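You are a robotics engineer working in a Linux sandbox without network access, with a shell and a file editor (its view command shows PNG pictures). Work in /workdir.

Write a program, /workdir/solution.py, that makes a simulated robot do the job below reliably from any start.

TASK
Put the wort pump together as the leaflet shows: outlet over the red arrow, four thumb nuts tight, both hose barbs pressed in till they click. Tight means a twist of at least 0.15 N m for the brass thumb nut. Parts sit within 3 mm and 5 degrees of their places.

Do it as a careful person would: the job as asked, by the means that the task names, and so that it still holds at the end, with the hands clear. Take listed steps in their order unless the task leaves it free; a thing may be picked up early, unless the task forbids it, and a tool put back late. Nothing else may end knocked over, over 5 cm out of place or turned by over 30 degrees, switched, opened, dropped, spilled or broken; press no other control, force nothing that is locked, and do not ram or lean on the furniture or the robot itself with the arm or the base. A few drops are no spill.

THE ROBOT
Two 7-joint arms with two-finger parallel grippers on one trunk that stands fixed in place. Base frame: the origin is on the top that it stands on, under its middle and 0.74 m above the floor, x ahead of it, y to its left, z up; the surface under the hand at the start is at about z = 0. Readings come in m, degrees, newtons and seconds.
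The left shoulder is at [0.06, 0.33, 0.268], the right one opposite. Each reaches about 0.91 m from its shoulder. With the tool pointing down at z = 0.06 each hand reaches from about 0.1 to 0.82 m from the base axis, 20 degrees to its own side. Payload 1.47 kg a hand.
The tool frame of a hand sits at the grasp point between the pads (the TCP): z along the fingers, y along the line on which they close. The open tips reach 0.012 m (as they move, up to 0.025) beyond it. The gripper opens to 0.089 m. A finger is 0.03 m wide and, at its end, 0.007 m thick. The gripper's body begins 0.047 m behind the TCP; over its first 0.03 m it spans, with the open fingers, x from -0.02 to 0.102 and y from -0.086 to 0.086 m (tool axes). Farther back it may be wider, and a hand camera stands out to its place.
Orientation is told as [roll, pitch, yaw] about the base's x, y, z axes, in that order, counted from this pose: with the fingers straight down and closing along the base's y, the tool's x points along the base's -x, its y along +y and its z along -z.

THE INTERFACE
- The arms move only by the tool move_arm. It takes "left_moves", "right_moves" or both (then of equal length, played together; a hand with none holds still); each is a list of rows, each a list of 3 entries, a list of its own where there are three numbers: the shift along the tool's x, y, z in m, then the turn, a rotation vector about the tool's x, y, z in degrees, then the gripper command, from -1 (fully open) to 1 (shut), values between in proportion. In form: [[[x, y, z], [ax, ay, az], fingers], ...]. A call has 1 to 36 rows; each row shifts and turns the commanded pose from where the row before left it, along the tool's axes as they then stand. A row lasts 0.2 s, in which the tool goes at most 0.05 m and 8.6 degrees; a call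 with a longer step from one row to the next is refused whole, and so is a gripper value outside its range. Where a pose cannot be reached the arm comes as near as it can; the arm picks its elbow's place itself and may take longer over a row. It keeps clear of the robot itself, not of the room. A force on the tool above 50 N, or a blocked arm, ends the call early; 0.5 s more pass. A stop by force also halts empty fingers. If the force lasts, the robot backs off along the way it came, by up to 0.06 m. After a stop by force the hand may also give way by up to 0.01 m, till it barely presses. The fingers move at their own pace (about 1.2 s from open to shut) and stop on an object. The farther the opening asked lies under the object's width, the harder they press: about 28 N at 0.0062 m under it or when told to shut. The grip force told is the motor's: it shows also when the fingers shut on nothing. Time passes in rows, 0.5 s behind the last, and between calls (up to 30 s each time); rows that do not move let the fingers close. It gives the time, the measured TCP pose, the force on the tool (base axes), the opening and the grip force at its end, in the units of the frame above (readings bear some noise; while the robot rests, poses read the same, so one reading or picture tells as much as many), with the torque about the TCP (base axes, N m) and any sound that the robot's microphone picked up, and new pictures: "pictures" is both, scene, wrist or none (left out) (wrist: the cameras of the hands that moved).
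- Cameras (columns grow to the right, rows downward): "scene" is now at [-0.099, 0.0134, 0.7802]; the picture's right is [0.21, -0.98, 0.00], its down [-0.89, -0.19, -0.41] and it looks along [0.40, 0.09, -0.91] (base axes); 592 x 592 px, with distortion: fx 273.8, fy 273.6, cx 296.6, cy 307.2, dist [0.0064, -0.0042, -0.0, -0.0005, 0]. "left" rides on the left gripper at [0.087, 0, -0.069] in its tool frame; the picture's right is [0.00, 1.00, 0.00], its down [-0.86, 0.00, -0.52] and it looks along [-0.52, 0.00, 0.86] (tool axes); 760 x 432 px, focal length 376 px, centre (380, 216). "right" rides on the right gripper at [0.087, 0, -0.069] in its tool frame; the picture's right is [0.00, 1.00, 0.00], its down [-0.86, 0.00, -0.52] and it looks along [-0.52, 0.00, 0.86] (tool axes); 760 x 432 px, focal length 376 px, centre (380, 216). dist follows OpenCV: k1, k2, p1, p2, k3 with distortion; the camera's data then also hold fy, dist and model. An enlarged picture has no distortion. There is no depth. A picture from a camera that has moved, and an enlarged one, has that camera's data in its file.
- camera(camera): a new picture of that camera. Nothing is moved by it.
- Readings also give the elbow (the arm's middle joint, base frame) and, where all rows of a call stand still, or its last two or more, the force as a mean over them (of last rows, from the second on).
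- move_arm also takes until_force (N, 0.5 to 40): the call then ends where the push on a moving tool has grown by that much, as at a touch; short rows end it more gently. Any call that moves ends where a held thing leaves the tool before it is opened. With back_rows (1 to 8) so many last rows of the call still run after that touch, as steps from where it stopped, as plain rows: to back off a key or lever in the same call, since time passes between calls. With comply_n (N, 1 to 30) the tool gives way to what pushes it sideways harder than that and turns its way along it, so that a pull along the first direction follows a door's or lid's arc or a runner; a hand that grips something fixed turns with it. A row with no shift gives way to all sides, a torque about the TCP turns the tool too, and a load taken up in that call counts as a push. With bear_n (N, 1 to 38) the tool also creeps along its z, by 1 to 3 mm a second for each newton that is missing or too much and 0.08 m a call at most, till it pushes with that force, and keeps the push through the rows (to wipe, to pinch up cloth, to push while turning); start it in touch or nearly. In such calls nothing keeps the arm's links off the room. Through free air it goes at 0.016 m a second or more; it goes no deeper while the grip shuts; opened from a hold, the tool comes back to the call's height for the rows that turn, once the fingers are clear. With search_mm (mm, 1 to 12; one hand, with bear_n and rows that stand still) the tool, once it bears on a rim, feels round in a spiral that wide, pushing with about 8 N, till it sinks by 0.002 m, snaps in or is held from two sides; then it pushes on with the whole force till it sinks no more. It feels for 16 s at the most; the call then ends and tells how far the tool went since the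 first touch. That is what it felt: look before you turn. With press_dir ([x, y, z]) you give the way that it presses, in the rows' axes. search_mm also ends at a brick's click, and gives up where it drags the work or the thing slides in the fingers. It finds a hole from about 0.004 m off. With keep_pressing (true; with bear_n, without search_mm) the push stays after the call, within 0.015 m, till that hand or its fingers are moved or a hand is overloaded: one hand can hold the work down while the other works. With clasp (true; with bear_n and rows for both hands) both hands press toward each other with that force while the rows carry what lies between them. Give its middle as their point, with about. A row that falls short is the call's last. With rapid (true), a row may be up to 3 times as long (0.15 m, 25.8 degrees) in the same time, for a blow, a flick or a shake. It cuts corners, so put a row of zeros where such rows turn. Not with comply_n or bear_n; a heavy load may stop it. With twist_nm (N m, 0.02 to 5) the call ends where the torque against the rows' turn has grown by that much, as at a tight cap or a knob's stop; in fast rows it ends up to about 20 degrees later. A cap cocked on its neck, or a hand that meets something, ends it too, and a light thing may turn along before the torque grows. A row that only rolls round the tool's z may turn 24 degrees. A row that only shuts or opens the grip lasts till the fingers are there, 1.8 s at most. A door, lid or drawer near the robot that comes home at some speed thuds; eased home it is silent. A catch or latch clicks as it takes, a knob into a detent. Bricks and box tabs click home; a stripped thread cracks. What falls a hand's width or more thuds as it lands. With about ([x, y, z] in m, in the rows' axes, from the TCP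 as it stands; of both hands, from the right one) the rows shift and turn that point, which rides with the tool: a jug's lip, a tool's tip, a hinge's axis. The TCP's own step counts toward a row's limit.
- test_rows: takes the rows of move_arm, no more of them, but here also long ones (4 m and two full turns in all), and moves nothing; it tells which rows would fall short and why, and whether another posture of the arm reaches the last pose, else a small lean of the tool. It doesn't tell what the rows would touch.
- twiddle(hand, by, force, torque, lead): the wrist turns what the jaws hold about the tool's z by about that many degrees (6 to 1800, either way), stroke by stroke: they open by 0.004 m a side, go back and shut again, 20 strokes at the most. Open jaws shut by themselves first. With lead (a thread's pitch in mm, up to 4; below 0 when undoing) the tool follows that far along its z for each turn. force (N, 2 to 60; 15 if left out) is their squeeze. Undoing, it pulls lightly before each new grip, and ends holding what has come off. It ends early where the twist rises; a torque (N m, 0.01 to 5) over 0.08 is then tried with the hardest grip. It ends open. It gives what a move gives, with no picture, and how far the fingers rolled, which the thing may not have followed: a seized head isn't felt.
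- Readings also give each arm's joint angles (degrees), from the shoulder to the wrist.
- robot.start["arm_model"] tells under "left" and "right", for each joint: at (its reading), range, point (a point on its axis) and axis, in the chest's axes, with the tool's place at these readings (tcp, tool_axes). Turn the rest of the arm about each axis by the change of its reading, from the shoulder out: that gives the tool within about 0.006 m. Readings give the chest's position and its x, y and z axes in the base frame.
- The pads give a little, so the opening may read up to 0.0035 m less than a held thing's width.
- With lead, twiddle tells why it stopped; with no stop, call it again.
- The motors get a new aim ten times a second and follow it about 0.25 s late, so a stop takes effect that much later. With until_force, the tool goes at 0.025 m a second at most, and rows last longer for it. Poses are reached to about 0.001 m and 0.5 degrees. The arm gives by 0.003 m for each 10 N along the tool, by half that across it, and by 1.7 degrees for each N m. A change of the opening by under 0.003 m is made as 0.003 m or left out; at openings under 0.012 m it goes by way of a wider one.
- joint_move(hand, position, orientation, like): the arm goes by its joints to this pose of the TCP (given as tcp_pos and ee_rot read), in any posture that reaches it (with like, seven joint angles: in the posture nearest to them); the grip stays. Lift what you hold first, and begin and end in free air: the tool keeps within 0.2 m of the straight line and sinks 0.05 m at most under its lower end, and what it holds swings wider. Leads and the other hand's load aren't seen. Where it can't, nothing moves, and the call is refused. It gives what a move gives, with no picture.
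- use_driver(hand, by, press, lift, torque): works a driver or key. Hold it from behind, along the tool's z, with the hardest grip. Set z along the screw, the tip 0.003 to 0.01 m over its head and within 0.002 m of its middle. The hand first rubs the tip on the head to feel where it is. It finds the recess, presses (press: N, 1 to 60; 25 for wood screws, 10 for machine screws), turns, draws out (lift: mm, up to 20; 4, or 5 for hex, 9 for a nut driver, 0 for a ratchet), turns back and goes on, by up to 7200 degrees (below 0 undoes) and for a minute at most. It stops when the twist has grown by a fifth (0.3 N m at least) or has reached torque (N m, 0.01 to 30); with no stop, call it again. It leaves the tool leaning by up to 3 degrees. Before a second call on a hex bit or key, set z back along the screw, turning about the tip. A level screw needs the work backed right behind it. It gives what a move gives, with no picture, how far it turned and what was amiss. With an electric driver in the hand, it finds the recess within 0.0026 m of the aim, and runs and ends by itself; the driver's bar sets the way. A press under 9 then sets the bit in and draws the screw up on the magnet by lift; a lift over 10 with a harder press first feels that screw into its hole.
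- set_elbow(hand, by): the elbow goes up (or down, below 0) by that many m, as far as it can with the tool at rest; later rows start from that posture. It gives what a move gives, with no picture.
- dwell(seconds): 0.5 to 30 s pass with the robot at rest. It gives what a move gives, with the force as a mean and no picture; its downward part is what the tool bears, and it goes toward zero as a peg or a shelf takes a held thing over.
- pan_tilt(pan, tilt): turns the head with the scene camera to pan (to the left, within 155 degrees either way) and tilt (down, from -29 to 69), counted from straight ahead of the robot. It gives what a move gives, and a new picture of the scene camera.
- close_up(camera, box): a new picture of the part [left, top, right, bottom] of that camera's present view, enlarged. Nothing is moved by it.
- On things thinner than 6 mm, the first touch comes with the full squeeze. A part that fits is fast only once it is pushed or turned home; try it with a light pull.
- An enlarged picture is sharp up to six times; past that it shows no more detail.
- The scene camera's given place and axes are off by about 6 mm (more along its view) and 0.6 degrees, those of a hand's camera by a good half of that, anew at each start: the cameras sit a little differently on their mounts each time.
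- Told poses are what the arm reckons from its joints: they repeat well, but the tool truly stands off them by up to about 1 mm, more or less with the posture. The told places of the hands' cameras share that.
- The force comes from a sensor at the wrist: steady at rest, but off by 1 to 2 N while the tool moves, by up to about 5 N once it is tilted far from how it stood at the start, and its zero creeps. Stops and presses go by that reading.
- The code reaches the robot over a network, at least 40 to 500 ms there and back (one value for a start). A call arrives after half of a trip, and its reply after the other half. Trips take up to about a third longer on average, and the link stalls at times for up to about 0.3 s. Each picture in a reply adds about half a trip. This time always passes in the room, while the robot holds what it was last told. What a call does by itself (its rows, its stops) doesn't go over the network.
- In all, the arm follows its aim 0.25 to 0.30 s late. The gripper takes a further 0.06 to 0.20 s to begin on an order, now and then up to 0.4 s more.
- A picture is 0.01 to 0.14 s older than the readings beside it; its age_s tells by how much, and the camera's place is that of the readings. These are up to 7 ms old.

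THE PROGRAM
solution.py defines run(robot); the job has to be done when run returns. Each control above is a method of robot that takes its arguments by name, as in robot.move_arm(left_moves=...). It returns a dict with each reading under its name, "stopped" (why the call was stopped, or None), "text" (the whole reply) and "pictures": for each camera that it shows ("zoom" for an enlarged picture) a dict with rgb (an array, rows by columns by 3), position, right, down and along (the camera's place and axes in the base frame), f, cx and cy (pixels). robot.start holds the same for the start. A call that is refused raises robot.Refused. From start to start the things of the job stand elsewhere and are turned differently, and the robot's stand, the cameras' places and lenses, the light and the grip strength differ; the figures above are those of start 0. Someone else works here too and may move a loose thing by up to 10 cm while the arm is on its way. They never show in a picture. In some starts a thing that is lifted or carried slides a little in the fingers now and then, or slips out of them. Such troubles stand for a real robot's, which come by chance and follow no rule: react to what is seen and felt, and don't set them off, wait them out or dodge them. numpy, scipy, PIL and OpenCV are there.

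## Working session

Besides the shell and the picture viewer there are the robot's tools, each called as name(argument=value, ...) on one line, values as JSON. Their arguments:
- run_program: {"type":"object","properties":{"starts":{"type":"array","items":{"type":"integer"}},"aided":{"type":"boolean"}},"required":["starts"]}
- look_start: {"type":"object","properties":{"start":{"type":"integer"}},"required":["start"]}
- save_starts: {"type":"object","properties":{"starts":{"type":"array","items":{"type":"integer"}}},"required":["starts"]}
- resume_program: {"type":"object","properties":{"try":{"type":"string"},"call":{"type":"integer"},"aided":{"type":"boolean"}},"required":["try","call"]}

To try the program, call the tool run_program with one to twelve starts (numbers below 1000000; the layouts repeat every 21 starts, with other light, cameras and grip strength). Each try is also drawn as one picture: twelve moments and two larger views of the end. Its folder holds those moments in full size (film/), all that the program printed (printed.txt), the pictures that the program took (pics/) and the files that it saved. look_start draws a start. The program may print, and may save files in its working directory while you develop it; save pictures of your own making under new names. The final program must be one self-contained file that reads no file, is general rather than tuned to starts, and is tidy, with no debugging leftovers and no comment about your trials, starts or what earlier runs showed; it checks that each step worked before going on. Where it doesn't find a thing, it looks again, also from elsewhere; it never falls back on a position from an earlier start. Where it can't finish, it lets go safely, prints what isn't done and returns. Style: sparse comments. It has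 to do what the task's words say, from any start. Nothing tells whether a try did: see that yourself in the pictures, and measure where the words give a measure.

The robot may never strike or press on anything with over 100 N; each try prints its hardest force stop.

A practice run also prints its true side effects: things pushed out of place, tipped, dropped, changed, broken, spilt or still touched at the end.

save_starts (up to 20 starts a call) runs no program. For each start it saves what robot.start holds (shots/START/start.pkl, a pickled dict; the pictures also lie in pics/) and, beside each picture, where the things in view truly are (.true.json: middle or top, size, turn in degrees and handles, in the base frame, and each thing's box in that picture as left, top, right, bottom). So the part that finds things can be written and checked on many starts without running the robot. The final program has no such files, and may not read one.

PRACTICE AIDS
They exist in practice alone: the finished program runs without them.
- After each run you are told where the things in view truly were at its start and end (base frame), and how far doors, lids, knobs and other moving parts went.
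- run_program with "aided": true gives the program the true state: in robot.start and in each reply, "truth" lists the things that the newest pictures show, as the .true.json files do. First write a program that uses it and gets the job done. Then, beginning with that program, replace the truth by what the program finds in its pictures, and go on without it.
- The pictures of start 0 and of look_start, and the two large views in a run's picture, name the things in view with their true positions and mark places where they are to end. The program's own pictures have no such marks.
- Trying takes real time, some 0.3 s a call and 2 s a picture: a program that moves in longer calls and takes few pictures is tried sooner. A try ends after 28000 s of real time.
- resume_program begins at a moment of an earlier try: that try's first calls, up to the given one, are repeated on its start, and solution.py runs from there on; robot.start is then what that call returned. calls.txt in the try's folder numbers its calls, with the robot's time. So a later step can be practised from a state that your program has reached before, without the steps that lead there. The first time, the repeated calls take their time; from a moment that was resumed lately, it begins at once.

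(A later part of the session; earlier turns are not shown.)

```bash
cd /workdir; cat src/60_world.py src/80_handle.py
```

```text
# ---------------------------------------------------------------- what lies where

LABEL = np.array([(x, y, 0.008) for x in np.linspace(0.048, 0.07, 8) for y in np.linspace(-0.02, 0.02, 12)])


def level(T, z=0.0):
    return frame(yawed(heading(T[:3, 0])), (T[0, 3], T[1, 3], z))


class World(Rig):
    """Keeps track of the parts."""

    def __init__(self, robot):
        super().__init__(robot)
        self.motor = self.board = None
        self.arrow_seen = self.stale = False
        self.barren = []
        self.doubt = 0.03

    @property
    def fitted(self):
        return [part for part in self.parts if part.seat is not None and part is not self.motor]

    def wanted(self, kind):
        return COUNTS[kind] - sum(part.kind == kind for part in self.fitted)

    def loose(self, kind):
        return sorted((p for p in self.parts if p.kind == kind and p.seat is None), key=lambda p: -p.score)

    def around(self, part, margin=0.0):
        return [solid for other in self.parts if other is not part for solid in other.solids(margin)]

    def move_motor(self, T):
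        for part in [self.motor] + self.fitted:
            part.T = T @ part.seat

    def note(self, view, hand=None):
        """Take in the loose parts that a view shows, and forget those that it shows to be gone."""
        known = [self.motor, self.board] + self.fitted
        seen = detect(view, [kind for kind in COUNTS if self.wanted(kind)], self.bench, known, self.fallen)
        view = view.behind(s for p in known for s in p.solids(0.003))
        for part in seen:
            part.score *= 1.3 if hand else 1
            part.doubtful = part.kind in self.fallen
        for old in [p for p in self.parts if p not in known]:
            twin = min(seen, key=lambda p: np.linalg.norm(p.middle - old.middle), default=None)
            same = twin and twin.kind == old.kind
            near = max(0.025, 0.7 * max(2 * old.shape.radius, old.shape.height)) if same else 0.014
            if twin and np.linalg.norm(twin.middle - old.middle) < near:
                seen.remove(twin)
                if old.located or twin.score < (0.6 if hand else 1) * old.score:
                    continue
                if same and abs(twin.tilt - old.tilt) > 20:
                    twin.T = shifted(old.T, (twin.middle - old.middle) * (1, 1, 0))
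                old.kind, old.shape, old.T, old.score = twin.kind, twin.shape, twin.T, twin.score
            elif (hand and view.contains(view.project(old.middle), 40) and view.outline(old.shape, old.T)[3] > 0.9
                  and align(view, old.shape, old.T, 0.012)[0] < LOOKS[old.kind][2] and not old.located):
                self.miss(old)
        self.parts += seen
        for kind in COUNTS:
            ranked = self.loose(kind)
            self.parts = [p for p in self.parts if p not in ranked[self.wanted(kind):]
                          or p.located or p.score > 0.7 * ranked[0].score]
        self.unseen &= ~view.shows(self.spots, 25)
        return view

    # ---- with the head's camera

    def find_large(self, whole, kind):
        pixels = [p for mask in colour_masks(whole)[LOOKS[kind][0]] for p in blobs_of(whole, mask, 0.05)]
        for spot in [s for s in whole.hit(np.reshape(pixels, (-1, 2)), 0.03) if on_bench(self.bench, s)][:3]:
            found = detect(self.look_from_head(whole, spot, 0.42), [kind], self.bench)
            if found:
                return found[0]
        return None

    def overview(self, swivel=0):
        """Fold the arms away and take a picture of the bench with the head's camera."""
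        for hand in self.hands:
            self.park(hand)
        pan = heading(apply(self.bench, (-0.45, 0, 0)) - self.robot.start["pictures"]["scene"]["position"])
        return View(self.call("pan_tilt", pan=pan + swivel, tilt=60)["pictures"]["scene"], self.head_mount)

    def scan(self, whole):
        return [self.note(self.look_from_head(whole, apply(self.bench, (x, y, 0)), 0.5))
                for x in (-0.22, -0.62) for y in (0.36, 0, -0.36)]

    def survey(self):
        """Find the room, the motor and the board, set the cameras right by them, and then find the parts."""
        self.parts, self.clutter, self.head_mount, self.arrow_seen = [], 0.15, np.eye(4), False
        self.map_room(View(self.robot.start["pictures"]["scene"]), 0.015)
        whole = self.overview(self.random.uniform(-15, 15) if self.variety else 0)
        self.map_room(whole, 0.015)
        self.motor, self.board = self.find_large(whole, "motor"), self.find_large(whole, "board")
        if not (self.motor and self.board):
            raise Setback("the motor or the parts board is not to be seen")
        self.motor.seat, self.parts, self.clutter = np.eye(4), [self.motor, self.board], 0.06
        seen = self.landmarks()
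        self.calibrate(min(self.hands, key=lambda hand: self.random.normal(0, self.variety)
                           + abs(np.linalg.norm(hand.arm.base - self.motor.T[:3, 3]) - 0.42)))
        self.calibrate_head(whole, seen if self.measure_board() else seen[:1])
        whole = self.overview()
        self.map_room(whole, 0.0)
        self.find_board(whole)
        grid = np.mgrid[-BENCH[0] + 0.02:-0.02:0.025, -BENCH[1] / 2 + 0.02:BENCH[1] / 2:0.025, 0.012:1]
        spots = apply(self.bench, grid.reshape(3, -1).T)
        room = gap_to_solids(spots[:, None], np.zeros(1), self.room + CAMERA_MAST + self.motor.solids())
        self.spots = spots[(room > 0.005) & np.all([np.linalg.norm(spots - h.arm.base, axis=1) > 0.07
                                                    for h in self.hands], 0)]
        self.spots[self.board.solids()[0].distance(self.spots) < 0, 2] += BOARD_TOP
        self.unseen = np.ones(len(self.spots), bool)
        self.scan(whole)
        self.clutter, self.stale = 0.025, False

    def landmarks(self):
        return np.array([apply(self.motor.T, (0, 0, 0.06)), apply(self.board.T, (0, 0, BOARD_TOP))])

    def calibrate_head(self, whole, seen):
        """Find how the head's camera sits on its mount, from where it saw the landmarks."""
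        spread = np.array([0.006, 0.006, 0.01, 0.6, 0.6, 0.6])

        def misses(x):
            truly = apply(inverse(whole.T @ nudged(np.eye(4), x * spread)), self.landmarks()[:len(seen)])
            pixels = whole.centre + whole.f * truly[:, :2] / truly[:, 2:]
            return np.r_[2 * (pixels - whole.project(seen)).ravel(), x]

        x = least_squares(misses, np.zeros(6)).x
        dbg("head", (seen - self.landmarks()[:len(seen)]).round(3).tolist(), x.round(1), misses(x)[:-6].round(1))
        self.head_mount = nudged(np.eye(4), x * spread)

    def find_board(self, whole):
        board = self.find_large(whole, "board")
        dbg("board again", board and (board.middle - self.board.middle).round(3))
        if board and np.linalg.norm(board.middle - self.board.middle) > 0.008:
            self.parts = [p for p in self.parts
                          if p is self.board or self.board.solids()[0].distance(p.middle * (1, 1, 0)) > 0]
            self.board.T = board.T

    def resurvey(self):
        """Look over the bench again, since something is not where it was."""
        whole = self.overview(self.random.uniform(-8, 8))
        view, stack = self.look_from_head(whole, self.motor.middle, 0.42), Stack(self.fitted)
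        match, T = max((align(view, stack, level(self.motor.T) @ frame(yawed(yaw)), 0.13)
                        for yaw in range(-42, 43, 6)), key=lambda trial: trial[0])
        T = fit(view, stack, T, yaw_spread(self.motor.shape, T), reach=0.004)[1]
        dbg("resurvey", round(match, 2), (T - self.motor.T)[:3, 3].round(3), round(angle_between(T, self.motor.T), 1))
        if match > 0.25 and (np.linalg.norm((T - self.motor.T)[:3, 3]) > 0.012 or angle_between(T, self.motor.T) > 4):
            self.move_motor(T)
        self.find_board(whole)
        self.stale, self.doubt = False, 0.03
        return self.scan(whole)

    # ---- with the hands' cameras

    def calibrate(self, hand):
        """Find how the hand's camera sits on its mount, from views of the motor from several sides."""
        target, stack = apply(self.motor.T, (0, 0, 0.075)), Stack(self.fitted)
        hand.mount, hand.calibrated = np.eye(4), False
        viewpoints = self.viewpoints(hand, target, 0.25, (0, 30), self.motor.halo())
        if len(viewpoints[0]) < 4:
            raise Setback(f"the {hand.name} camera cannot look at the motor")
        views = self.views_around(hand, target, 0.21, viewpoints, 4)
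        guesses = [self.match_pump(view, 0.04) for view in views]
        base = level(np.mean(guesses, 0))

        def motor(x):
            return nudged(base, x[6:])

        def place(x):
            return [v.T @ inverse(nudged(np.eye(4), x[:6])) @ inverse(v.T) @ motor(x) for v in views]

        spread = np.array([0.004] * 3 + [0.4] * 3 + [0.01, 0.01, 0.0004, 0.05, 0.05, 2])
        corners = box((-0.05, -0.05, 0.01), (0.05, 0.05, 0.11)).corners()
        start = least_squares(lambda x: np.r_[np.concatenate(
            [(apply(T, corners) - apply(G, corners)).ravel() / 0.001 for T, G in zip(place(x * spread), guesses)]), x],
            np.zeros(12)).x * spread
        x, share = adjust(stack, views, place, spread, (4, 3, 2.5, 2, 2), start=start)
        dbg("calibrated", hand.name, round(share, 2), (x[:6] * [1000, 1000, 1000, 1, 1, 1]).round(2), motor(x)[:3, 3].round(4))
        if share < 0.35:
            raise Setback(f"the {hand.name} camera's views of the motor do not agree")
        hand.mount = nudged(np.eye(4), x[:6])
        self.move_motor(motor(x))
        if not self.arrow_seen:
            self.find_arrow(views, place(x))
        hand.calibrated = True

    def find_arrow(self, views, frames):
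        """Turn the motor's frame so that its x points to the red label."""
        red = np.zeros(2)
        for view, T in zip(views, frames):
            mask = colour_masks(view)["red"][0]
            for side in (0, 1):
                pixels = view.project(apply(T, LABEL @ yawed(180 * side)))
                u, v = np.round(pixels[view.contains(pixels)]).astype(int).T
                red[side] += mask[v, u].sum()
        if red.max() < 15 + 4 * red.min():
            raise Setback("the red arrow is not to be seen")
        self.arrow_seen = True
        self.move_motor(self.motor.T @ frame(yawed(180 * np.argmax(red))))

    def match_pump(self, view, reach):
        """The motor's frame as this view shows it."""
        stack = Stack(self.fitted)
        match, T = align(view, stack, level(self.motor.T), reach)
        share, T = fit(view, stack, T, (0.003, 0.003, 0.002, 0.25, 0.25, 1.5), reach=0.002)
        dbg("pump", round(match, 2), round(share, 2), ((T - self.motor.T)[:3, 3] * 1000).round(1), round(angle_between(T, self.motor.T), 2))
        keep(view, stack, T, "pump")
        if share < (0.3 if match > 0.2 else 0.45):
            self.stale = True
            raise Setback("the pump is not where it was")
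        return T

    def face(self, target, distance, leans, points):
        """Aim the better placed hand's camera at a target, so that most of the points show. Gives that hand."""
        options = []
        for hand in self.hands:
            merits, postures, _ = self.viewpoints(hand, target, distance, leans, points)
            options += [(merits[k] + 0.6 * hand.calibrated, hand, postures[k]) for k in np.argsort(-merits)[:1]]
        for _, hand, q in sorted(options, key=lambda option: -option[0]):
            with suppress(NoWay):
                self.travel(hand, q)
                return hand
        return None

    def measure_board(self):
        """Find the board closely, and tell whether that worked."""
        board = self.board
        hand = self.face(board.middle, 0.3, (15, 30), board.halo())
        if hand:
            view = self.look(hand).behind(self.motor.solids())
            share, T = fit(view, board.shape, align(view, board.shape, board.T, 0.045)[1],
                           yaw_spread(board.shape, board.T), reach=0.006)
            dbg("board", hand.name, round(share, 2), T[:3, 3].round(4))
            keep(view, board.shape, T, "board")
            if share > 0.3:
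                board.T = T
        return hand and share > 0.3

    def inspect(self, target):
        """Look at the bench around a point."""
        near = self.spots[np.linalg.norm((self.spots - target)[:, :2], axis=1) < 0.12]
        unseen = self.spots[self.unseen & (np.linalg.norm((self.spots - target)[:, :2], axis=1) < 0.12)]
        hand = self.face(target, 0.3, (0, 15, 30, 50), np.vstack([[target] * 20, near[::4], unseen]))
        return [self.note(self.look(hand), hand)] if hand else []

    def circle(self, part, distance, span, count):
        """Enlarged pictures of a part from several sides."""
        options = [(hand, self.viewpoints(hand, part.middle, distance, (-15, 0, 15, 50), part.halo()))
                   for hand in self.hands]
        hand, viewpoints = max(options, key=lambda option: len(option[1][0]) * (1 + option[0].calibrated))
        if len(viewpoints[0]) < 2:
            return []
        if not hand.calibrated:
            self.calibrate(hand)
        return self.views_around(hand, part.middle, span, viewpoints, count)

    def locate(self, part):
        """Find how a part lies, however that is; tell whether it is there at all."""
        size = max(2.9 * part.shape.radius, part.shape.height)
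        views = [view.behind(self.around(part)) for view in self.circle(part, 0.15 + size / 2, 1.2 * size + 0.05, 3)]
        T = triangulate(views, part.kind, part.middle) if views else None
        if T is None:
            return False
        part.T, part.score, part.doubtful, part.located = T, 1.2, False, True
        return not any(other.kind == part.kind and np.linalg.norm(other.middle - part.middle) < 0.011
                       for other in self.parts if other is not part)

    # ---- searching

    def settle_doubts(self, kind):
        for part in [part for part in self.loose(kind) if part.doubtful]:
            if not self.locate(part) and (part.score < 0.6 or self.variety < 0.12):
                self.miss(part)
            part.doubtful, part.located = False, True

    def follow_up(self, kind, views, near, count):
        """Look closely at whatever in the views may be a fallen part of this kind, till that many are known."""
        self.settle_doubts(kind)
        places = [place for view in views if kind in self.fallen and self.count(kind) < count
                  for place in traces_of(view, kind, self.bench, self.parts)]
        tries = 0
        for place in sorted(places, key=lambda place: np.linalg.norm(place - near)):
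            fresh = all(np.linalg.norm(place - other) > 0.025 for other in self.barren)
            if fresh and tries < 3 and self.count(kind) < count:
                part, tries = Part(kind, posed(kind, np.eye(3), place)), tries + 1
                dbg("trace", kind, place.round(3))
                if self.locate(part):
                    self.parts.append(part)
                else:
                    self.barren.append(place)

    def search(self, kind):
        """Look for a part of this kind that has gone astray, and on till at least one loose one is known."""
        self.settle_doubts(kind)
        near, count = self.astray.get(kind, (self.motor.middle, 0))
        looks = [lambda: self.inspect(near * (1, 1, 0) + 0.012 * UP), self.resurvey,
                 lambda: self.circle(self.motor, 0.25, 0.24, 3)]
        for look in looks:
            if self.count(kind) < count:
                self.follow_up(kind, look(), near, count)
        self.astray.pop(kind, None)
        while self.unseen.any() and not self.loose(kind):
            spots = self.spots[self.unseen]
            crowd = (np.linalg.norm(spots[:, None] - spots, axis=2) < 0.08).sum(1)
            target = spots[np.argmax(0.005 * crowd * (not count) - np.linalg.norm(spots - near, axis=1))]
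            dbg("inspect", kind, target.round(2), self.unseen.sum())
            self.unseen &= np.linalg.norm(self.spots - target, axis=1) > 0.04
            self.follow_up(kind, self.inspect(target), near, self.count(kind) + 1)
        if not self.loose(kind):
            self.unseen, self.barren = np.linalg.norm(self.spots - near, axis=1) < 0.4 + 4 * self.variety, []
            self.fallen.add(kind)
            self.astray[kind] = near, self.count(kind) + 1
            raise Setback(f"no {kind} is to be seen")


# ---------------------------------------------------------------- taking and placing

def nearest_turn(kind, place, hold, tool):
    """The tool frame nearest to this one that puts the held part in its place."""
    now = inverse(place) @ tool @ hold.T
    yaw = np.degrees(np.arctan2(now[1, 0] - now[0, 1], now[0, 0] + now[1, 1]))
    symmetry = SHAPES[kind].symmetry
    yaw = symmetry * round(yaw / symmetry) if symmetry else yaw
    return place @ frame(yawed(yaw)) @ inverse(hold.T)


def likeliest_shift(shift, ray, radius):
    """One picture tells depth poorly: put a seen shift, along its line of sight, where it is likeliest."""
    depth = shift @ ray
    across = shift - depth * ray
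    slid = np.linalg.norm(across) > (0.0013 if across[2] < 0 else 0.0026)
    weights = np.array([1, 1, 0.04 if slid else 1]) / 0.0007 ** 2
    trust = (radius / 2e-5) ** 2
    depth = (trust * depth - weights @ (across * ray)) / (trust + weights @ ray ** 2)
    return (across + depth * ray) * (1 if slid else 0.6)


class Handler(Planner):
    def measure(self, hand, part):
        """Find a loose part closely, in an enlarged picture."""
        shape = part.shape
        view = self.look(hand, part.middle, 1.3 * max(2.9 * shape.radius, shape.height) + 0.016).behind(self.around(part))
        match, T = align(view, shape, part.T, 0.008)
        if shape.symmetry == 360:
            mask = colour_masks(view)[LOOKS[part.kind][0]][0]
            trials = [align(view, shape, T @ frame(yawed(yaw)), 0.003) for yaw in range(0, 360, 90)]
            match, T = max(trials, key=lambda trial: trial[0] * overlap(view, Part(part.kind, trial[1]), mask) ** 2)
        share, T = fit(view, shape, T, yaw_spread(shape, T), reach=0.002)
        dbg("measure", part.kind, round(match, 2), round(share, 2), T[:3, 3].round(4), round(heading(T[:3, 0]), 1))
        keep(view, shape, T, "measure")
        if share < 0.35:
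            part.score, part.doubtful = 0.5 * part.score, True
            raise Setback(f"the {part.kind} does not look as it should")
        part.T, part.located = T, True

    def take(self, part, way):
        hand, hold, kind, middle = way.hand, way.hold, part.kind, part.middle
        self.travel(hand, way.postures[0], way.postures[1:])
        self.note(self.look(hand), hand)
        if part not in self.parts or part.kind != kind or np.linalg.norm(part.middle - middle) > 0.03:
            raise Setback(f"the {kind} is no longer there")
        self.line(hand, opening=hold.width + PICK_PLAY)
        self.measure(hand, part)
        ways = [w for w in self.ways_to_take(hand, part, hold) if angle_between(w.tool, way.tool) < 20]
        if not ways:
            raise Setback(f"the {part.kind} lies otherwise than it seemed")
        tool = min(ways, key=lambda w: angle_between(w.tool, way.tool)).tool
        above = shifted(tool, self.lift_for(part, hold) * UP)
        self.line(hand, above @ frame(p=(0, 0, -0.6 * PICK_BACK)))
        part.doubtful = True
        try:
            self.glide(hand, above, 0.005)
            self.glide(hand, shifted(tool, -0.0008 * UP * (part.kind == "washer")), 0.004, touch=0.002)
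            self.grip(hand, part, hold)
            stopped = self.line(hand, above, step=0.006, until_force=14)["stopped"]
            self.check_load(hand)
            if stopped and "force" in stopped:
                hand.load = hand.hold = None
                self.parts.append(part)
                raise Setback(f"the {part.kind} does not come free")
        finally:
            if not hand.load:
                self.line(hand, opening=hold.width + PICK_PLAY)
                self.line(hand, above, step=0.008)
            self.line(hand, above @ frame(p=(0, 0, -PICK_BACK)), step=0.015)
        self.check_load(hand)

    def nudge(self, part, way, push):
        """Push a part out of a corner with the shut fingers."""
        hand = way.hand
        self.line(hand, opening=0)
        self.travel(hand, way.postures[0], way.postures[1:])
        part.doubtful = True
        self.fallen.add(part.kind)
        try:
            self.glide(hand, shifted(way.tool, NUDGE_RISE * UP), 0.005)
            self.glide(hand, way.tool, 0.004, touch=0.004)
            self.line(hand, shifted(way.tool, push), step=0.004, until_force=5)
            part.T = shifted(part.T, 0.8 * (hand.aim - way.tool)[:3, 3])
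        finally:
            self.line(hand, shifted(hand.aim, NUDGE_RISE * UP) @ frame(p=(0, 0, -PICK_BACK)), step=0.015)
            self.line(hand, opening=NUT_OPEN)

    def grip(self, hand, part, hold):
        self.line(hand, opening=0)
        if not self.holds(hand, hold.width):
            self.dead_ends.append(hand.aim)
            raise Setback(f"the jaws did not close on the {part.kind}")
        self.parts.remove(part)
        middle = part.shape.middle
        offset = (apply(inverse(self.pose(hand)), part.middle) - apply(hold.T, middle)) * (1, 0, 1)
        hand.load, hand.hold = part, Hold(shifted(hold.T, offset), hold.width)

    def measure_load(self, hand):
        """Find how the part sits in the jaws, and tell whether it has moved there."""
        shape, tool, middle = hand.load.shape, self.pose(hand), hand.load.shape.middle
        T, axes = tool @ hand.hold.T, tool[:3, :3]
        view = self.look(hand, apply(T, middle), 1.25 * max(2.9 * shape.radius, shape.height) + 0.014)
        starts = [align(view, shape, nudged(T, np.array([0, 0, 0, 0, tilt, 0]), axes, middle), 0.009, tool[:3, 0])
                  for tilt in (0, 5, -5, 10, -10, 16, -16, 23, -23)]
        spin = 1.5 * bool(shape.symmetry)
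        level_share, straight = fit(view, shape, starts[0][1], (0.002, 0.0005, 0.002, 0, 0, spin), axes, 0.002)
        share, tilted = fit(view, shape, max(starts, key=lambda start: start[0])[1],
                            (0.002, 0.0005, 0.002, 0.4, 2.5, spin), axes, 0.002)
        seen = straight if level_share > 0.8 * share else tilted
        shift = apply(seen, middle) - apply(T, middle)
        likeliest = likeliest_shift(shift, unit(apply(seen, middle) - view.eye), shape.radius)
        dbg("in hand", hand.load.kind, round(level_share, 2), round(share, 2), "shift", (axes.T @ shift * 1000).round(1), (axes.T @ likeliest * 1000).round(1), "turn", *[(axes.T @ Rotation.from_matrix(X[:3, :3] @ T[:3, :3].T).as_rotvec(degrees=True)).round(1) for X in (seen, tilted)])
        keep(view, shape, seen, "load")
        if max(level_share, share) < 0.3:
            self.line(hand)
            self.check_load(hand)
            hand.hold.failures += 1
            raise Setback(f"the {hand.load.kind} does not show in the jaws as it should")
        hand.hold.T = inverse(tool) @ shifted(seen, likeliest - shift)
        return np.linalg.norm(likeliest) > 0.002 or angle_between(seen, T) > 3

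    def load_solids(self, hand, margin):
        return Part(hand.load.kind, self.pose(hand) @ hand.hold.T).solids(margin) if hand.load else []

    def pump_in_view(self, hand):
        towards = apply(inverse(self.pose(hand)) @ self.motor.T, (0, 0, 0.11)) - CAMERA_AT
        return unit(towards) @ CAMERA_LOOK > np.cos(np.radians(24))

    def pump_shows(self, hand, tool):
        """The share of the pump's edges that would show past the load from this tool frame."""
        eye = apply(tool, CAMERA_AT)
        points = apply(self.motor.T, Stack(self.fitted).edges(apply(inverse(self.motor.T), eye))[0])
        ahead = unit(points - eye) @ tool[:3, :3] @ CAMERA_LOOK > np.cos(np.radians(31))
        blockers = finger_solids(tool, hand.hold.width) + Part(hand.load.kind, tool @ hand.hold.T).solids(0.002)
        return (ahead & ~hidden(blockers, eye, points)).mean()

    def peek(self, hand):
        """Find the pump from a little way off, and come back."""
        home = self.joints(hand)
        tools = [shifted(hand.aim, yawed(yaw) @ (far, 0, 0.03)) for yaw in range(0, 360, 30) for far in (0.06, 0.11)]
        merits, postures = self.reach(hand, tools, self.balls(hand))
        shares = np.array([self.pump_shows(hand, tool) for tool in tools])
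        merits = np.where(shares > 0.2, merits + 4 * shares, -np.inf)
        if np.isfinite(merits.max()):
            self.travel(hand, postures[np.argmax(merits), 0])
            self.sight_pump(hand)
            self.travel(hand, home)

    def sight_pump(self, hand):
        """Find the pump closely, as this hand reckons places in its present posture."""
        view = self.look(hand, apply(self.motor.T, (0, 0, 0.1)), 0.15).behind(self.load_solids(hand, 0.002))
        self.move_motor(self.match_pump(view, self.doubt))
        self.doubt = 0.012

    def let_go(self, hand, place):
        """Open the jaws a little and rise clear of the part."""
        part, width, hand.load, hand.hold = Part(hand.load.kind, place, 1.0), hand.hold.width, None, None
        self.line(hand, opening=width + SEAT_PLAY)
        self.rise(hand)
        return part

    def set_down(self, hand, places):
        """Put the held part on the first of these places that the hand can get to."""
        for place in places:
            for way in self.ways_to_put(hand, hand.load.kind, hand.hold, place, 0.0, 0.008)[:1]:
                self.travel(hand, way.postures[0], way.postures[1:])
                self.line(hand, shifted(way.tool, 0.025 * UP), step=0.02)
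                self.line(hand, shifted(way.tool, -0.0005 * UP), step=0.0025, until_force=4)
                self.check_load(hand)
                part = self.let_go(hand, place)
                part.doubtful = way.drop > 0.003 or part.tilt > 20 and not lies_flat(part)
                self.fallen.add(part.kind)
                return self.parts.append(part)
        raise Setback(f"no way to set the {hand.load.kind} down")

    def put_aside(self, hand):
        part = hand.load
        self.set_down(hand, [T for as_it_lay in (False, True) for spot in self.free_spots(part)
                             for T in self.layovers(part, spot, as_it_lay)])
```

```bash
cd /workdir; cat src/70_plan.py
```

```text
# ---------------------------------------------------------------- choosing a grasp

# kind: width where it is gripped, height of the finger tips on it, least and most height from which it is let go
GRIPS = {
    "housing": (0.058, 0.030, 0.0, 0.0),
    "shaft": (0.008, 0.040, 0.005, 0.006),
    "washer": (0.022, 0.0003, 0.0, 0.038),
    "impeller": (0.040, 0.0095, 0.0, 0.03),
    "seal": (0.0087, 0.0022, 0.0, 0.0065),
    "sleeve": (0.014, 0.004, 0.0, 0.018),
    "cover": (0.024, 0.011, 0.0, 0.0),
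    "nut": (0.0224, 0.005, 0.0, 0.001),
    "red barb": (0.022, 0.0135, 0.0, 0.005),
    "blue barb": (0.022, 0.0135, 0.0, 0.005),
}
PAD = 0.015
SEAL_WALL, SHAFT_TIP, STUD_TIP = 0.0246, 0.117, 0.131
PICK_BACK, SEAT_RISE = 0.05, 0.075
PICK_PLAY, SEAT_PLAY = 0.010, 0.005
NUT_OPEN, NUT_TIPS = 0.031, 0.127
BARB_ENDS = [(0.013, 0.036), (0.013, 0.006)]
NIP_OPEN, NIP_TIPS = 0.02, 0.1128

# lean of the tool, place of the pads' lowest corner beside the part's axis, cost
USUAL_LEANS = [(lean, max(PAD - 0.0004 * abs(lean), 0.004) * np.cos(np.radians(lean)), 0.012 * abs(lean))
               for lean in (0, 12, -12, 25, -25, 40, 47, 55, 70)]
AWKWARD_LEANS = [(lean, beside, 0.3 + 0.005 * abs(lean) + 10 * abs(beside - PAD))
                 for lean, beside in product(range(-32, 57, 8), (0.004, 0.01, 0.016, 0.021, 0.026))
                 if beside * np.tan(np.radians(abs(lean))) < 0.0076]
NUDGING_LEANS = [(0, PAD), *product((0, 20, -20, 40, -36, 55, 64), (0.002, -0.002, -0.007))]
NUDGE, NUDGE_RISE = 0.045, 0.015


@dataclass
class Hold:
    """How a part sits in the jaws: its frame in the tool's."""
    T: np.ndarray
    width: float
    cost: float = 0.0
    failures: int = 0

    @property
    def lean(self):
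        return float(np.degrees(np.arccos(np.clip(-self.T[2, 2], -1, 1))))


@dataclass
class Way:
    """A way for a hand to come down on a part, or with one."""
    hand: Hand
    hold: Hold
    tool: np.ndarray
    postures: np.ndarray
    merit: float
    drop: float = 0.0


def tool_over(yaw, lean, width, beside, height):
    """A tool frame whose pads have their lowest corner at this height and this far beside the z axis."""
    R, side = tool_axes(yaw, lean), 1 if lean >= 0 else -1
    return frame(R, yawed(yaw) @ (side * beside, 0, height) - R @ (-side * PAD, 0, tip_reach(width)))


def upright_holds(part, leans=USUAL_LEANS):
    """Holds from the part's top, with the finger tips as low as its thin rim needs and the ground allows."""
    width, tips = GRIPS[part.kind][:2]
    thin = part.kind in ("washer", "impeller")
    on_pedestal = part.kind == "washer" and abs(part.T[2, 3] - LOOKS["washer"][3]) < 0.002
    ground = -0.005 if on_pedestal else 0.0003 if part.kind == "washer" else 0.0018
    yaws = {"housing": (0, 15, -15, 180, 165, 195), "cover": (0, 22, 45, 68)}.get(part.kind, (0,))
    for lean, beside, cost in leans + [(0, PAD + side, 0.35) for side in (0.009, -0.009) if width < 0.03]:
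        beside = min(beside, 0.006) if thin and lean else beside
        corner = tips - thin * beside * np.tan(np.radians(abs(lean)))
        cost += 150 * max(ground - corner, 0) * (part.kind == "washer")
        for yaw in yaws:
            tool = tool_over(yaw, lean, width, beside, max(corner, ground))
            if part.kind != "seal":
                yield Hold(inverse(tool), width, cost)
            elif cost == 0:
                yield from (Hold(inverse(shifted(tool, (0, side, 0))), width) for side in (SEAL_WALL, -SEAL_WALL))


def lying_holds(part):
    """Holds across a part that lies on its side, and from end to end."""
    width, tips = GRIPS[part.kind][:2]
    radius, length = LOOKS[part.kind][4], part.shape.height
    rest = frame(ON_SIDE, radius * UP)
    for yaw, lean, cost in [(0, a, 0.008 * abs(a - 55)) for a in (55, 45, 65, 30, 15, 0, -12)] + [
            (180, a, 0.46 + 0.02 * abs(a)) for a in (0, -12, 15, 30, 50)]:
        slope = np.radians(abs(lean) + 0.01)
        gentle = min(2 * PAD * np.cos(slope), (radius - 0.002) / np.tan(slope))
        toward_foot = gentle if (yaw == 0) == (lean >= 0) else (radius - 0.002) * np.tan(slope)
        for slide in (0, 0.004, -0.01):
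            tool = shifted(tool_over(yaw, lean, width, 0, 0.002), (tips + slide + toward_foot, 0, 0))
            yield Hold(inverse(tool) @ rest, width, cost + 30 * abs(slide))
    for yaw in (90, -90):
        for lean, beside in [(a, PAD - 0.00028 * abs(a)) for a in (0, -12, 15, 30, 50)] + [(0, 0.004), (0, 0.026)]:
            tool = shifted(tool_over(yaw, lean, length, beside, 0.002), (length / 2, 0, 0))
            yield Hold(inverse(tool) @ rest, length, 0.8 + 0.2 * (beside != PAD))


def slanting_holds(part):
    """Holds across a round part, from whatever side of it is up."""
    width, tips = GRIPS[part.kind][:2]
    grip = UP * (part.shape.height / 2 if part.kind == "shaft" else tips + 0.005)
    for lean in [a for a in range(-165, 181, 15) if abs(abs(a) - part.tilt) < 62]:
        R = tool_axes(0, lean)
        for beside in (0, 0.009, -0.009):
            tool = frame(R, grip - R @ (beside, 0, tip_reach(width) - 0.005))
            yield Hold(inverse(tool), width, 0.6 + 0.004 * abs(abs(lean) - part.tilt) + 10 * abs(beside))


def inverted_holds(part):
    """Holds on a nut that stands on its head. Those that lean far can lay it on its side."""
    width, rest = GRIPS[part.kind][0], frame(UPSIDE_DOWN, part.shape.height * UP)
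    for lean, beside in ((62, -0.0005), (55, 0.0005), (-25, 0.004), (-33, 0.002), (0, PAD), (0, 0.004), (0, 0.026),
                         (12, 0.022), (-12, 0.022), (25, 0.012)):
        yield Hold(inverse(tool_over(0, lean, width, beside, 0.0015)) @ rest, width)


def sideways_holds(part):
    """Holds on a round part that does not stand, by any stretch of it and from any side."""
    width, tips = GRIPS[part.kind][:2]
    stretches = [(width, tips + 0.005)] + BARB_ENDS * ("barb" in part.kind)
    leans = [lean for lean in range(-174, 180, 12) if abs(abs(lean) - part.tilt) < 64]
    sides = [(width, height, yawed(roll) @ tool_axes(0, lean), abs(roll))
             for (width, height), roll, lean in product(stretches, range(-24, 25, 8), leans)]
    sides += [(part.shape.height, part.shape.height / 2, yawed(roll) @ ON_SIDE.T @ tool_axes(yaw, 0), 20)
              for roll, yaw in product(range(-60, 61, 10), (90, -90))]
    for (width, height, R, cost), beside in product(sides, (0, 0.006, -0.006, 0.0115, -0.0115)):
        tool, balls = frame(R, height * UP - R @ (beside, 0, tip_reach(width) - 0.004)), hand_balls(width + 0.001)
        if gap_to_solids(placed_balls([tool], balls), balls[:, 3], part.shape.solids)[0] > -0.0005:
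            yield Hold(inverse(tool), width, 0.005 * cost + 10 * abs(beside))


def lies_flat(part):
    return abs(part.tilt - 90) < 8 and bool(LOOKS[part.kind][4])


def holds_on(part):
    if part.tilt < 20 or part.kind in ("housing", "cover", "seal", "washer"):
        return list(upright_holds(part))
    if lies_flat(part):
        return list(lying_holds(part))
    if part.kind == "nut" and part.tilt > 165:
        return list(inverted_holds(part))
    return list(slanting_holds(part)) + list(upright_holds(part)) * (part.tilt < 90)


def awkward_holds(part):
    """Holds that only serve to get a part out of a tight place."""
    if part.tilt < 20:
        return upright_holds(part, AWKWARD_LEANS)
    return sideways_holds(part) if LOOKS[part.kind][4] and part.tilt < 150 else []


def spins(kind, T):
    """Frames in which a part looks and rests just as in this one, for jaws that close about level."""
    shape = SHAPES[kind]
    slanted = abs(T[2, 2]) < 0.85 and not shape.symmetry
    frames = [T @ frame(yawed(a)) for a in range(0, 360, 180 if slanted else shape.symmetry or 15)]
    return frames + [F @ frame(turn((1, 0, 0), 180), UP * shape.height) for F in frames if slanted and kind in REVERSIBLE]


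class Planner(World):
    def lift_for(self, part, hold):
        """How far a part has to rise to come free."""
        if part.bottom > 0.05:
            return max(STUD_TIP + 0.004 - part.bottom, 0.018)
        if part.tilt < 20 and part.kind == "shaft":
            return 0.03
        return 0.006 if part.tilt < 20 and hold.lean > 30 else 0.018

    def ways_to_take(self, hand, part, hold):
        """Ways to take the part with this hold, the best first."""
        tools, lift = np.array([T @ inverse(hold.T) for T in spins(part.kind, part.T)]), self.lift_for(part, hold)
        balls = hand_balls(hold.width + PICK_PLAY, hold.width)
        merits, postures = self.reach(hand, tools, balls, lift, PICK_BACK, part)
        way_out = part.middle + lift * UP - PICK_BACK * np.array([0, 0.4, 0.7, 1])[:, None] * tools[:, None, :3, 2]
        room = gap_to_solids(way_out.reshape(-1, 1, 3), np.array([part.shape.radius]), self.around(part)).reshape(-1, 4)
        merits -= 0.6 * (room.min(1) < np.minimum(room[:, 0], 0) - 0.001) + 9 * (tools[:, 2, 2] > -0.2)
        return [Way(hand, hold, tools[k], postures[k], merits[k] - hold.cost)
                for k in np.argsort(-merits) if merits[k] > -5]

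    def takes(self, part, family=holds_on):
        """Each hand's best few ways to take a part, whatever is to become of it."""
        best, holds = [], list(family(part))
        for hand in self.hands:
            ways = [way for hold in holds for way in self.ways_to_take(hand, part, hold)[:1]]
            best += sorted(ways, key=lambda way: -way.merit)[:3 if part.tilt < 100 else None]
        if family is holds_on and (not best or self.variety > 0.15):
            best += self.takes(part, awkward_holds)
        return best

    def ways_to_put(self, hand, kind, hold, place, least, most):
        """Ways to bring a part with this hold as near above a place as the fingers can go, within these heights."""
        balls = hand_balls(hold.width + SEAT_PLAY, hold.width)
        tools = np.array([shifted(T @ inverse(hold.T), least * UP) for T in spins(kind, place)])
        drops, solids = np.full(len(tools), least), self.solids() + [TABLE]
        while True:
            lacking = 0.0008 - gap_to_solids(placed_balls(tools, balls), balls[:, 3], solids)
            rise = np.minimum(np.maximum(lacking, 0.0005) * (lacking > 0), most - drops)
            if rise.max() < 1e-6:
                break
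            tools[:, 2, 3] += rise
            drops += rise
        merits, postures = self.reach(hand, tools, balls, SEAT_RISE - drops.min())
        merits -= 25 * (drops - drops.min())
        return [Way(hand, hold, tools[k], postures[k], merits[k], drops[k])
                for k in np.argsort(-merits) if np.isfinite(merits[k])]

    def ways_to_seat(self, hand, kind, hold, seat):
        width, _, least, most = GRIPS[kind]
        if hold.width != width or hold.lean > 95:
            return []
        most = min(most, SHAFT_TIP - 0.0015 - seat[2, 3]) if kind == "washer" else most
        return self.ways_to_put(hand, kind, hold, self.motor.T @ seat, least, most)

    def direct_plan(self, part, seat, known):
        """The best way to take a part so that the same hand can seat it; known keeps the ways to seat it."""
        best = None
        for hold in sorted(holds_on(part), key=lambda hold: hold.cost):
            for hand in self.hands if best is None or best.merit < 1.7 - hold.cost else []:
                key = hand.name, hold.T.round(4).tobytes()
                ways = self.ways_to_take(hand, part, hold) if known.get(key, True) else []
                if ways and key not in known:
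                    with self.without(part):
                        known[key] = self.ways_to_seat(hand, part.kind, hold, seat)
                if ways and known[key]:
                    ways[0].merit += known[key][0].merit - 0.15 * (not hand.calibrated)
                    best = ways[0] if best is None or ways[0].merit > best.merit else best
        return best

    def free_spots(self, part):
        """Places on the bench with room for the part, well apart, the handiest for both arms first."""
        spots = self.spots[~self.unseen] * (1, 1, 0)
        room = gap_to_solids(spots[:, None] + 0.01 * UP, np.zeros(1), self.solids())
        reaches = np.array([np.linalg.norm(spots - hand.arm.base, axis=1) for hand in self.hands])
        inner = np.abs(apply(inverse(self.bench), spots)[:, :2] + (BENCH[0] / 2, 0)) < np.array(BENCH) / 2 - 0.08
        merit = (3 * np.minimum(room, 0.08) - np.abs(reaches - 0.45).max(0)
                 - 0.5 * np.linalg.norm(spots - self.motor.T[:3, 3], axis=1) - 4 * np.maximum(0.2 - spots[:, 0], 0))
        chosen = []
        for k in np.argsort(-merit):
            if (len(chosen) < 12 and inner[k].all() and room[k] > 1.8 * part.shape.radius + 0.02
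                    and all(np.linalg.norm(spots[k] - spot) > 0.07 for spot in chosen)):
                chosen.append(spots[k])
        return chosen

    def layovers(self, part, spot, as_it_lay=False):
        """Frames in which the part can be set down on a spot. One that is upside down is laid on its side first."""
        R, yaws = np.eye(3), part.shape.symmetry
        if as_it_lay:
            R, yaws = part.T[:3, :3], 360
        elif part.kind == "shaft" or "barb" in part.kind or part.tilt > 75 and part.kind in ("nut", "sleeve"):
            R, yaws = ON_SIDE, 360
        elif part.kind == "impeller" and part.tilt > 100:
            R, yaws = turn((0, 1, 0), 87), 360
        middle = spot - UP * Part(part.kind, posed(part.kind, R, np.zeros(3))).bottom
        return [posed(part.kind, yawed(yaw) @ R, middle) for yaw in range(0, max(yaws, 1), 45)]

    def relay_plan(self, part, seat, known):
        """A way to take a part, and a place to set it down from which it can be seated."""
        takes, best = self.takes(part), None
        with self.without(part):
            for tried, spot in enumerate(self.free_spots(part) if takes else []):
                for place in self.layovers(part, spot):
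                    puts = [(way.merit + put.merit, way) for way in takes
                            for put in self.ways_to_put(way.hand, part.kind, way.hold, place, 0.0, 0.007)[:1]]
                    onward = self.direct_plan(Part(part.kind, place), seat, known) if puts else None
                    if onward:
                        merit, way = max(puts, key=lambda put: put[0])
                        if best is None or merit + onward.merit > best[0]:
                            best = merit + onward.merit, way, place
                if best and tried:
                    break
        return best and best[1:]

    def clearing_plan(self, part):
        """What to move so that the hands have more room at this part, be it the part itself, and a way to take that."""
        others = [other for other in self.parts if other.seat is None and other not in (part, self.board)]
        moved, ways = part, self.takes(part)
        for other in [] if ways else sorted(others, key=lambda other: np.linalg.norm(other.middle - part.middle))[:3]:
            with self.without(other):
                freed = not ways and self.takes(part)
            if freed:
                moved, ways = other, self.takes(other)
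        return moved, max(ways, key=lambda way: way.merit, default=None)

    def nudging_plan(self, part):
        """A way to set the shut fingers down beside a part, and a push from there towards more room."""
        balls, options = hand_balls(0), []
        corners = np.vstack([solid.corners() for solid in part.solids()]) - part.middle
        for towards in range(0, 360, 10):
            push = yawed(towards) @ (NUDGE, 0, 0)
            path = part.middle + np.linspace(0, 1, 6)[:, None] * push
            room = gap_to_solids(path[:, None], np.zeros(1), self.around(part) + self.room + CAMERA_MAST)
            if room.min() < min(room[0], part.shape.radius) - 0.002 or not on_bench(self.bench, path[-1] + 2 * push):
                continue
            start = part.middle * (1, 1, 0) + unit(push) * ((corners @ unit(push)).min() - 0.018)
            tools = np.array([shifted(tool_over(towards + side, lean, 0, beside, part.bottom + 0.003), start)
                              for side in (90, -90) for lean, beside in NUDGING_LEANS])
            for hand in self.hands:
                merits, postures = self.reach(hand, tools, balls, NUDGE_RISE, PICK_BACK, part)
                with self.without(part):
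                    for share in (0.5, 1) if np.isfinite(merits).any() else ():
                        merits += self.reach(hand, frame(p=share * push) @ tools, balls, NUDGE_RISE, PICK_BACK)[0] / 2
                options += [(Way(hand, None, tools[k], postures[k], merits[k] + 20 * min(room[-1], 0.05)), push)
                            for k in np.flatnonzero(np.isfinite(merits))]
        return max(options, key=lambda option: option[0].merit, default=(None, None))

    def ways_from_above(self, hand, point, balls):
        """Ways to bring the upright tool down to a point."""
        tools = [frame(tool_axes(yaw), point) for yaw in range(0, 360, 15)]
        merits, postures = self.reach(hand, tools, balls, SEAT_RISE)
        return [Way(hand, None, tools[k], postures[k], merits[k] - 0.3 * (not hand.calibrated))
                for k in np.flatnonzero(np.isfinite(merits))]

    def screwing_plan(self, nut):
        """The way to a nut from which the hand can roll farthest, with the postures of that roll, 12 degrees apart."""
        balls = hand_balls(NUT_OPEN, GRIPS["nut"][0])
        balls[:3, 3] += 0.008
        point = apply(self.motor.T, (*nut.seat[:2, 3], NUT_TIPS + tip_reach(GRIPS["nut"][0])))
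        options, solids = [], self.solids() + [TABLE]
        for hand in self.hands:
            ways = self.ways_from_above(hand, point, balls)
            sweep, free = [np.array([way.postures[1] for way in ways])], []
            for roll in range(12, 265, 12) if ways else ():
                q, reached = hand.arm.solve(np.array([way.tool for way in ways]) @ frame(yawed(roll)), sweep[-1])
                links, fingers, slack = self.leeway(hand, q, balls, solids)
                sweep.append(q)
                free.append(reached & (links > 0.015) & (fingers > 0) & (slack > 10))
            for k, way in enumerate(ways):
                steps = np.cumprod(np.array(free)[:, k]).sum() // 2 * 2
                way.postures = np.vstack([way.postures[0], np.array(sweep)[:steps + 1, k]])
                options += [(way.merit + 0.06 * steps, way, 12 * steps)] * int(steps >= 4)
        if not options:
            raise Setback("no room to turn the nut")
        return max(options, key=lambda option: option[0])[1:]

    def nipping_plan(self, lean):
        """The way to the shaft's tip on which the jaws close along its lean."""
        point = apply(self.motor.T, (0, 0, NIP_TIPS + tip_reach(GRIPS["shaft"][0])))
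        ways = [way for hand in self.hands for way in self.ways_from_above(hand, point, hand_balls(NIP_OPEN, 0.008))]
        if not ways:
            raise Setback("no way to the shaft's tip")
        return max(ways, key=lambda way: way.merit + abs(way.tool[:3, 1] @ unit(lean)))

    def pressing_plan(self, barb):
        point = apply(barb.T, (0, 0, barb.shape.height + 0.005 + tip_reach(0)))
        ways = [way for hand in self.hands for way in self.ways_from_above(hand, point, hand_balls(0))]
        if not ways:
            raise Setback(f"no way to press on the {barb.kind}")
        return max(ways, key=lambda way: way.merit)
```

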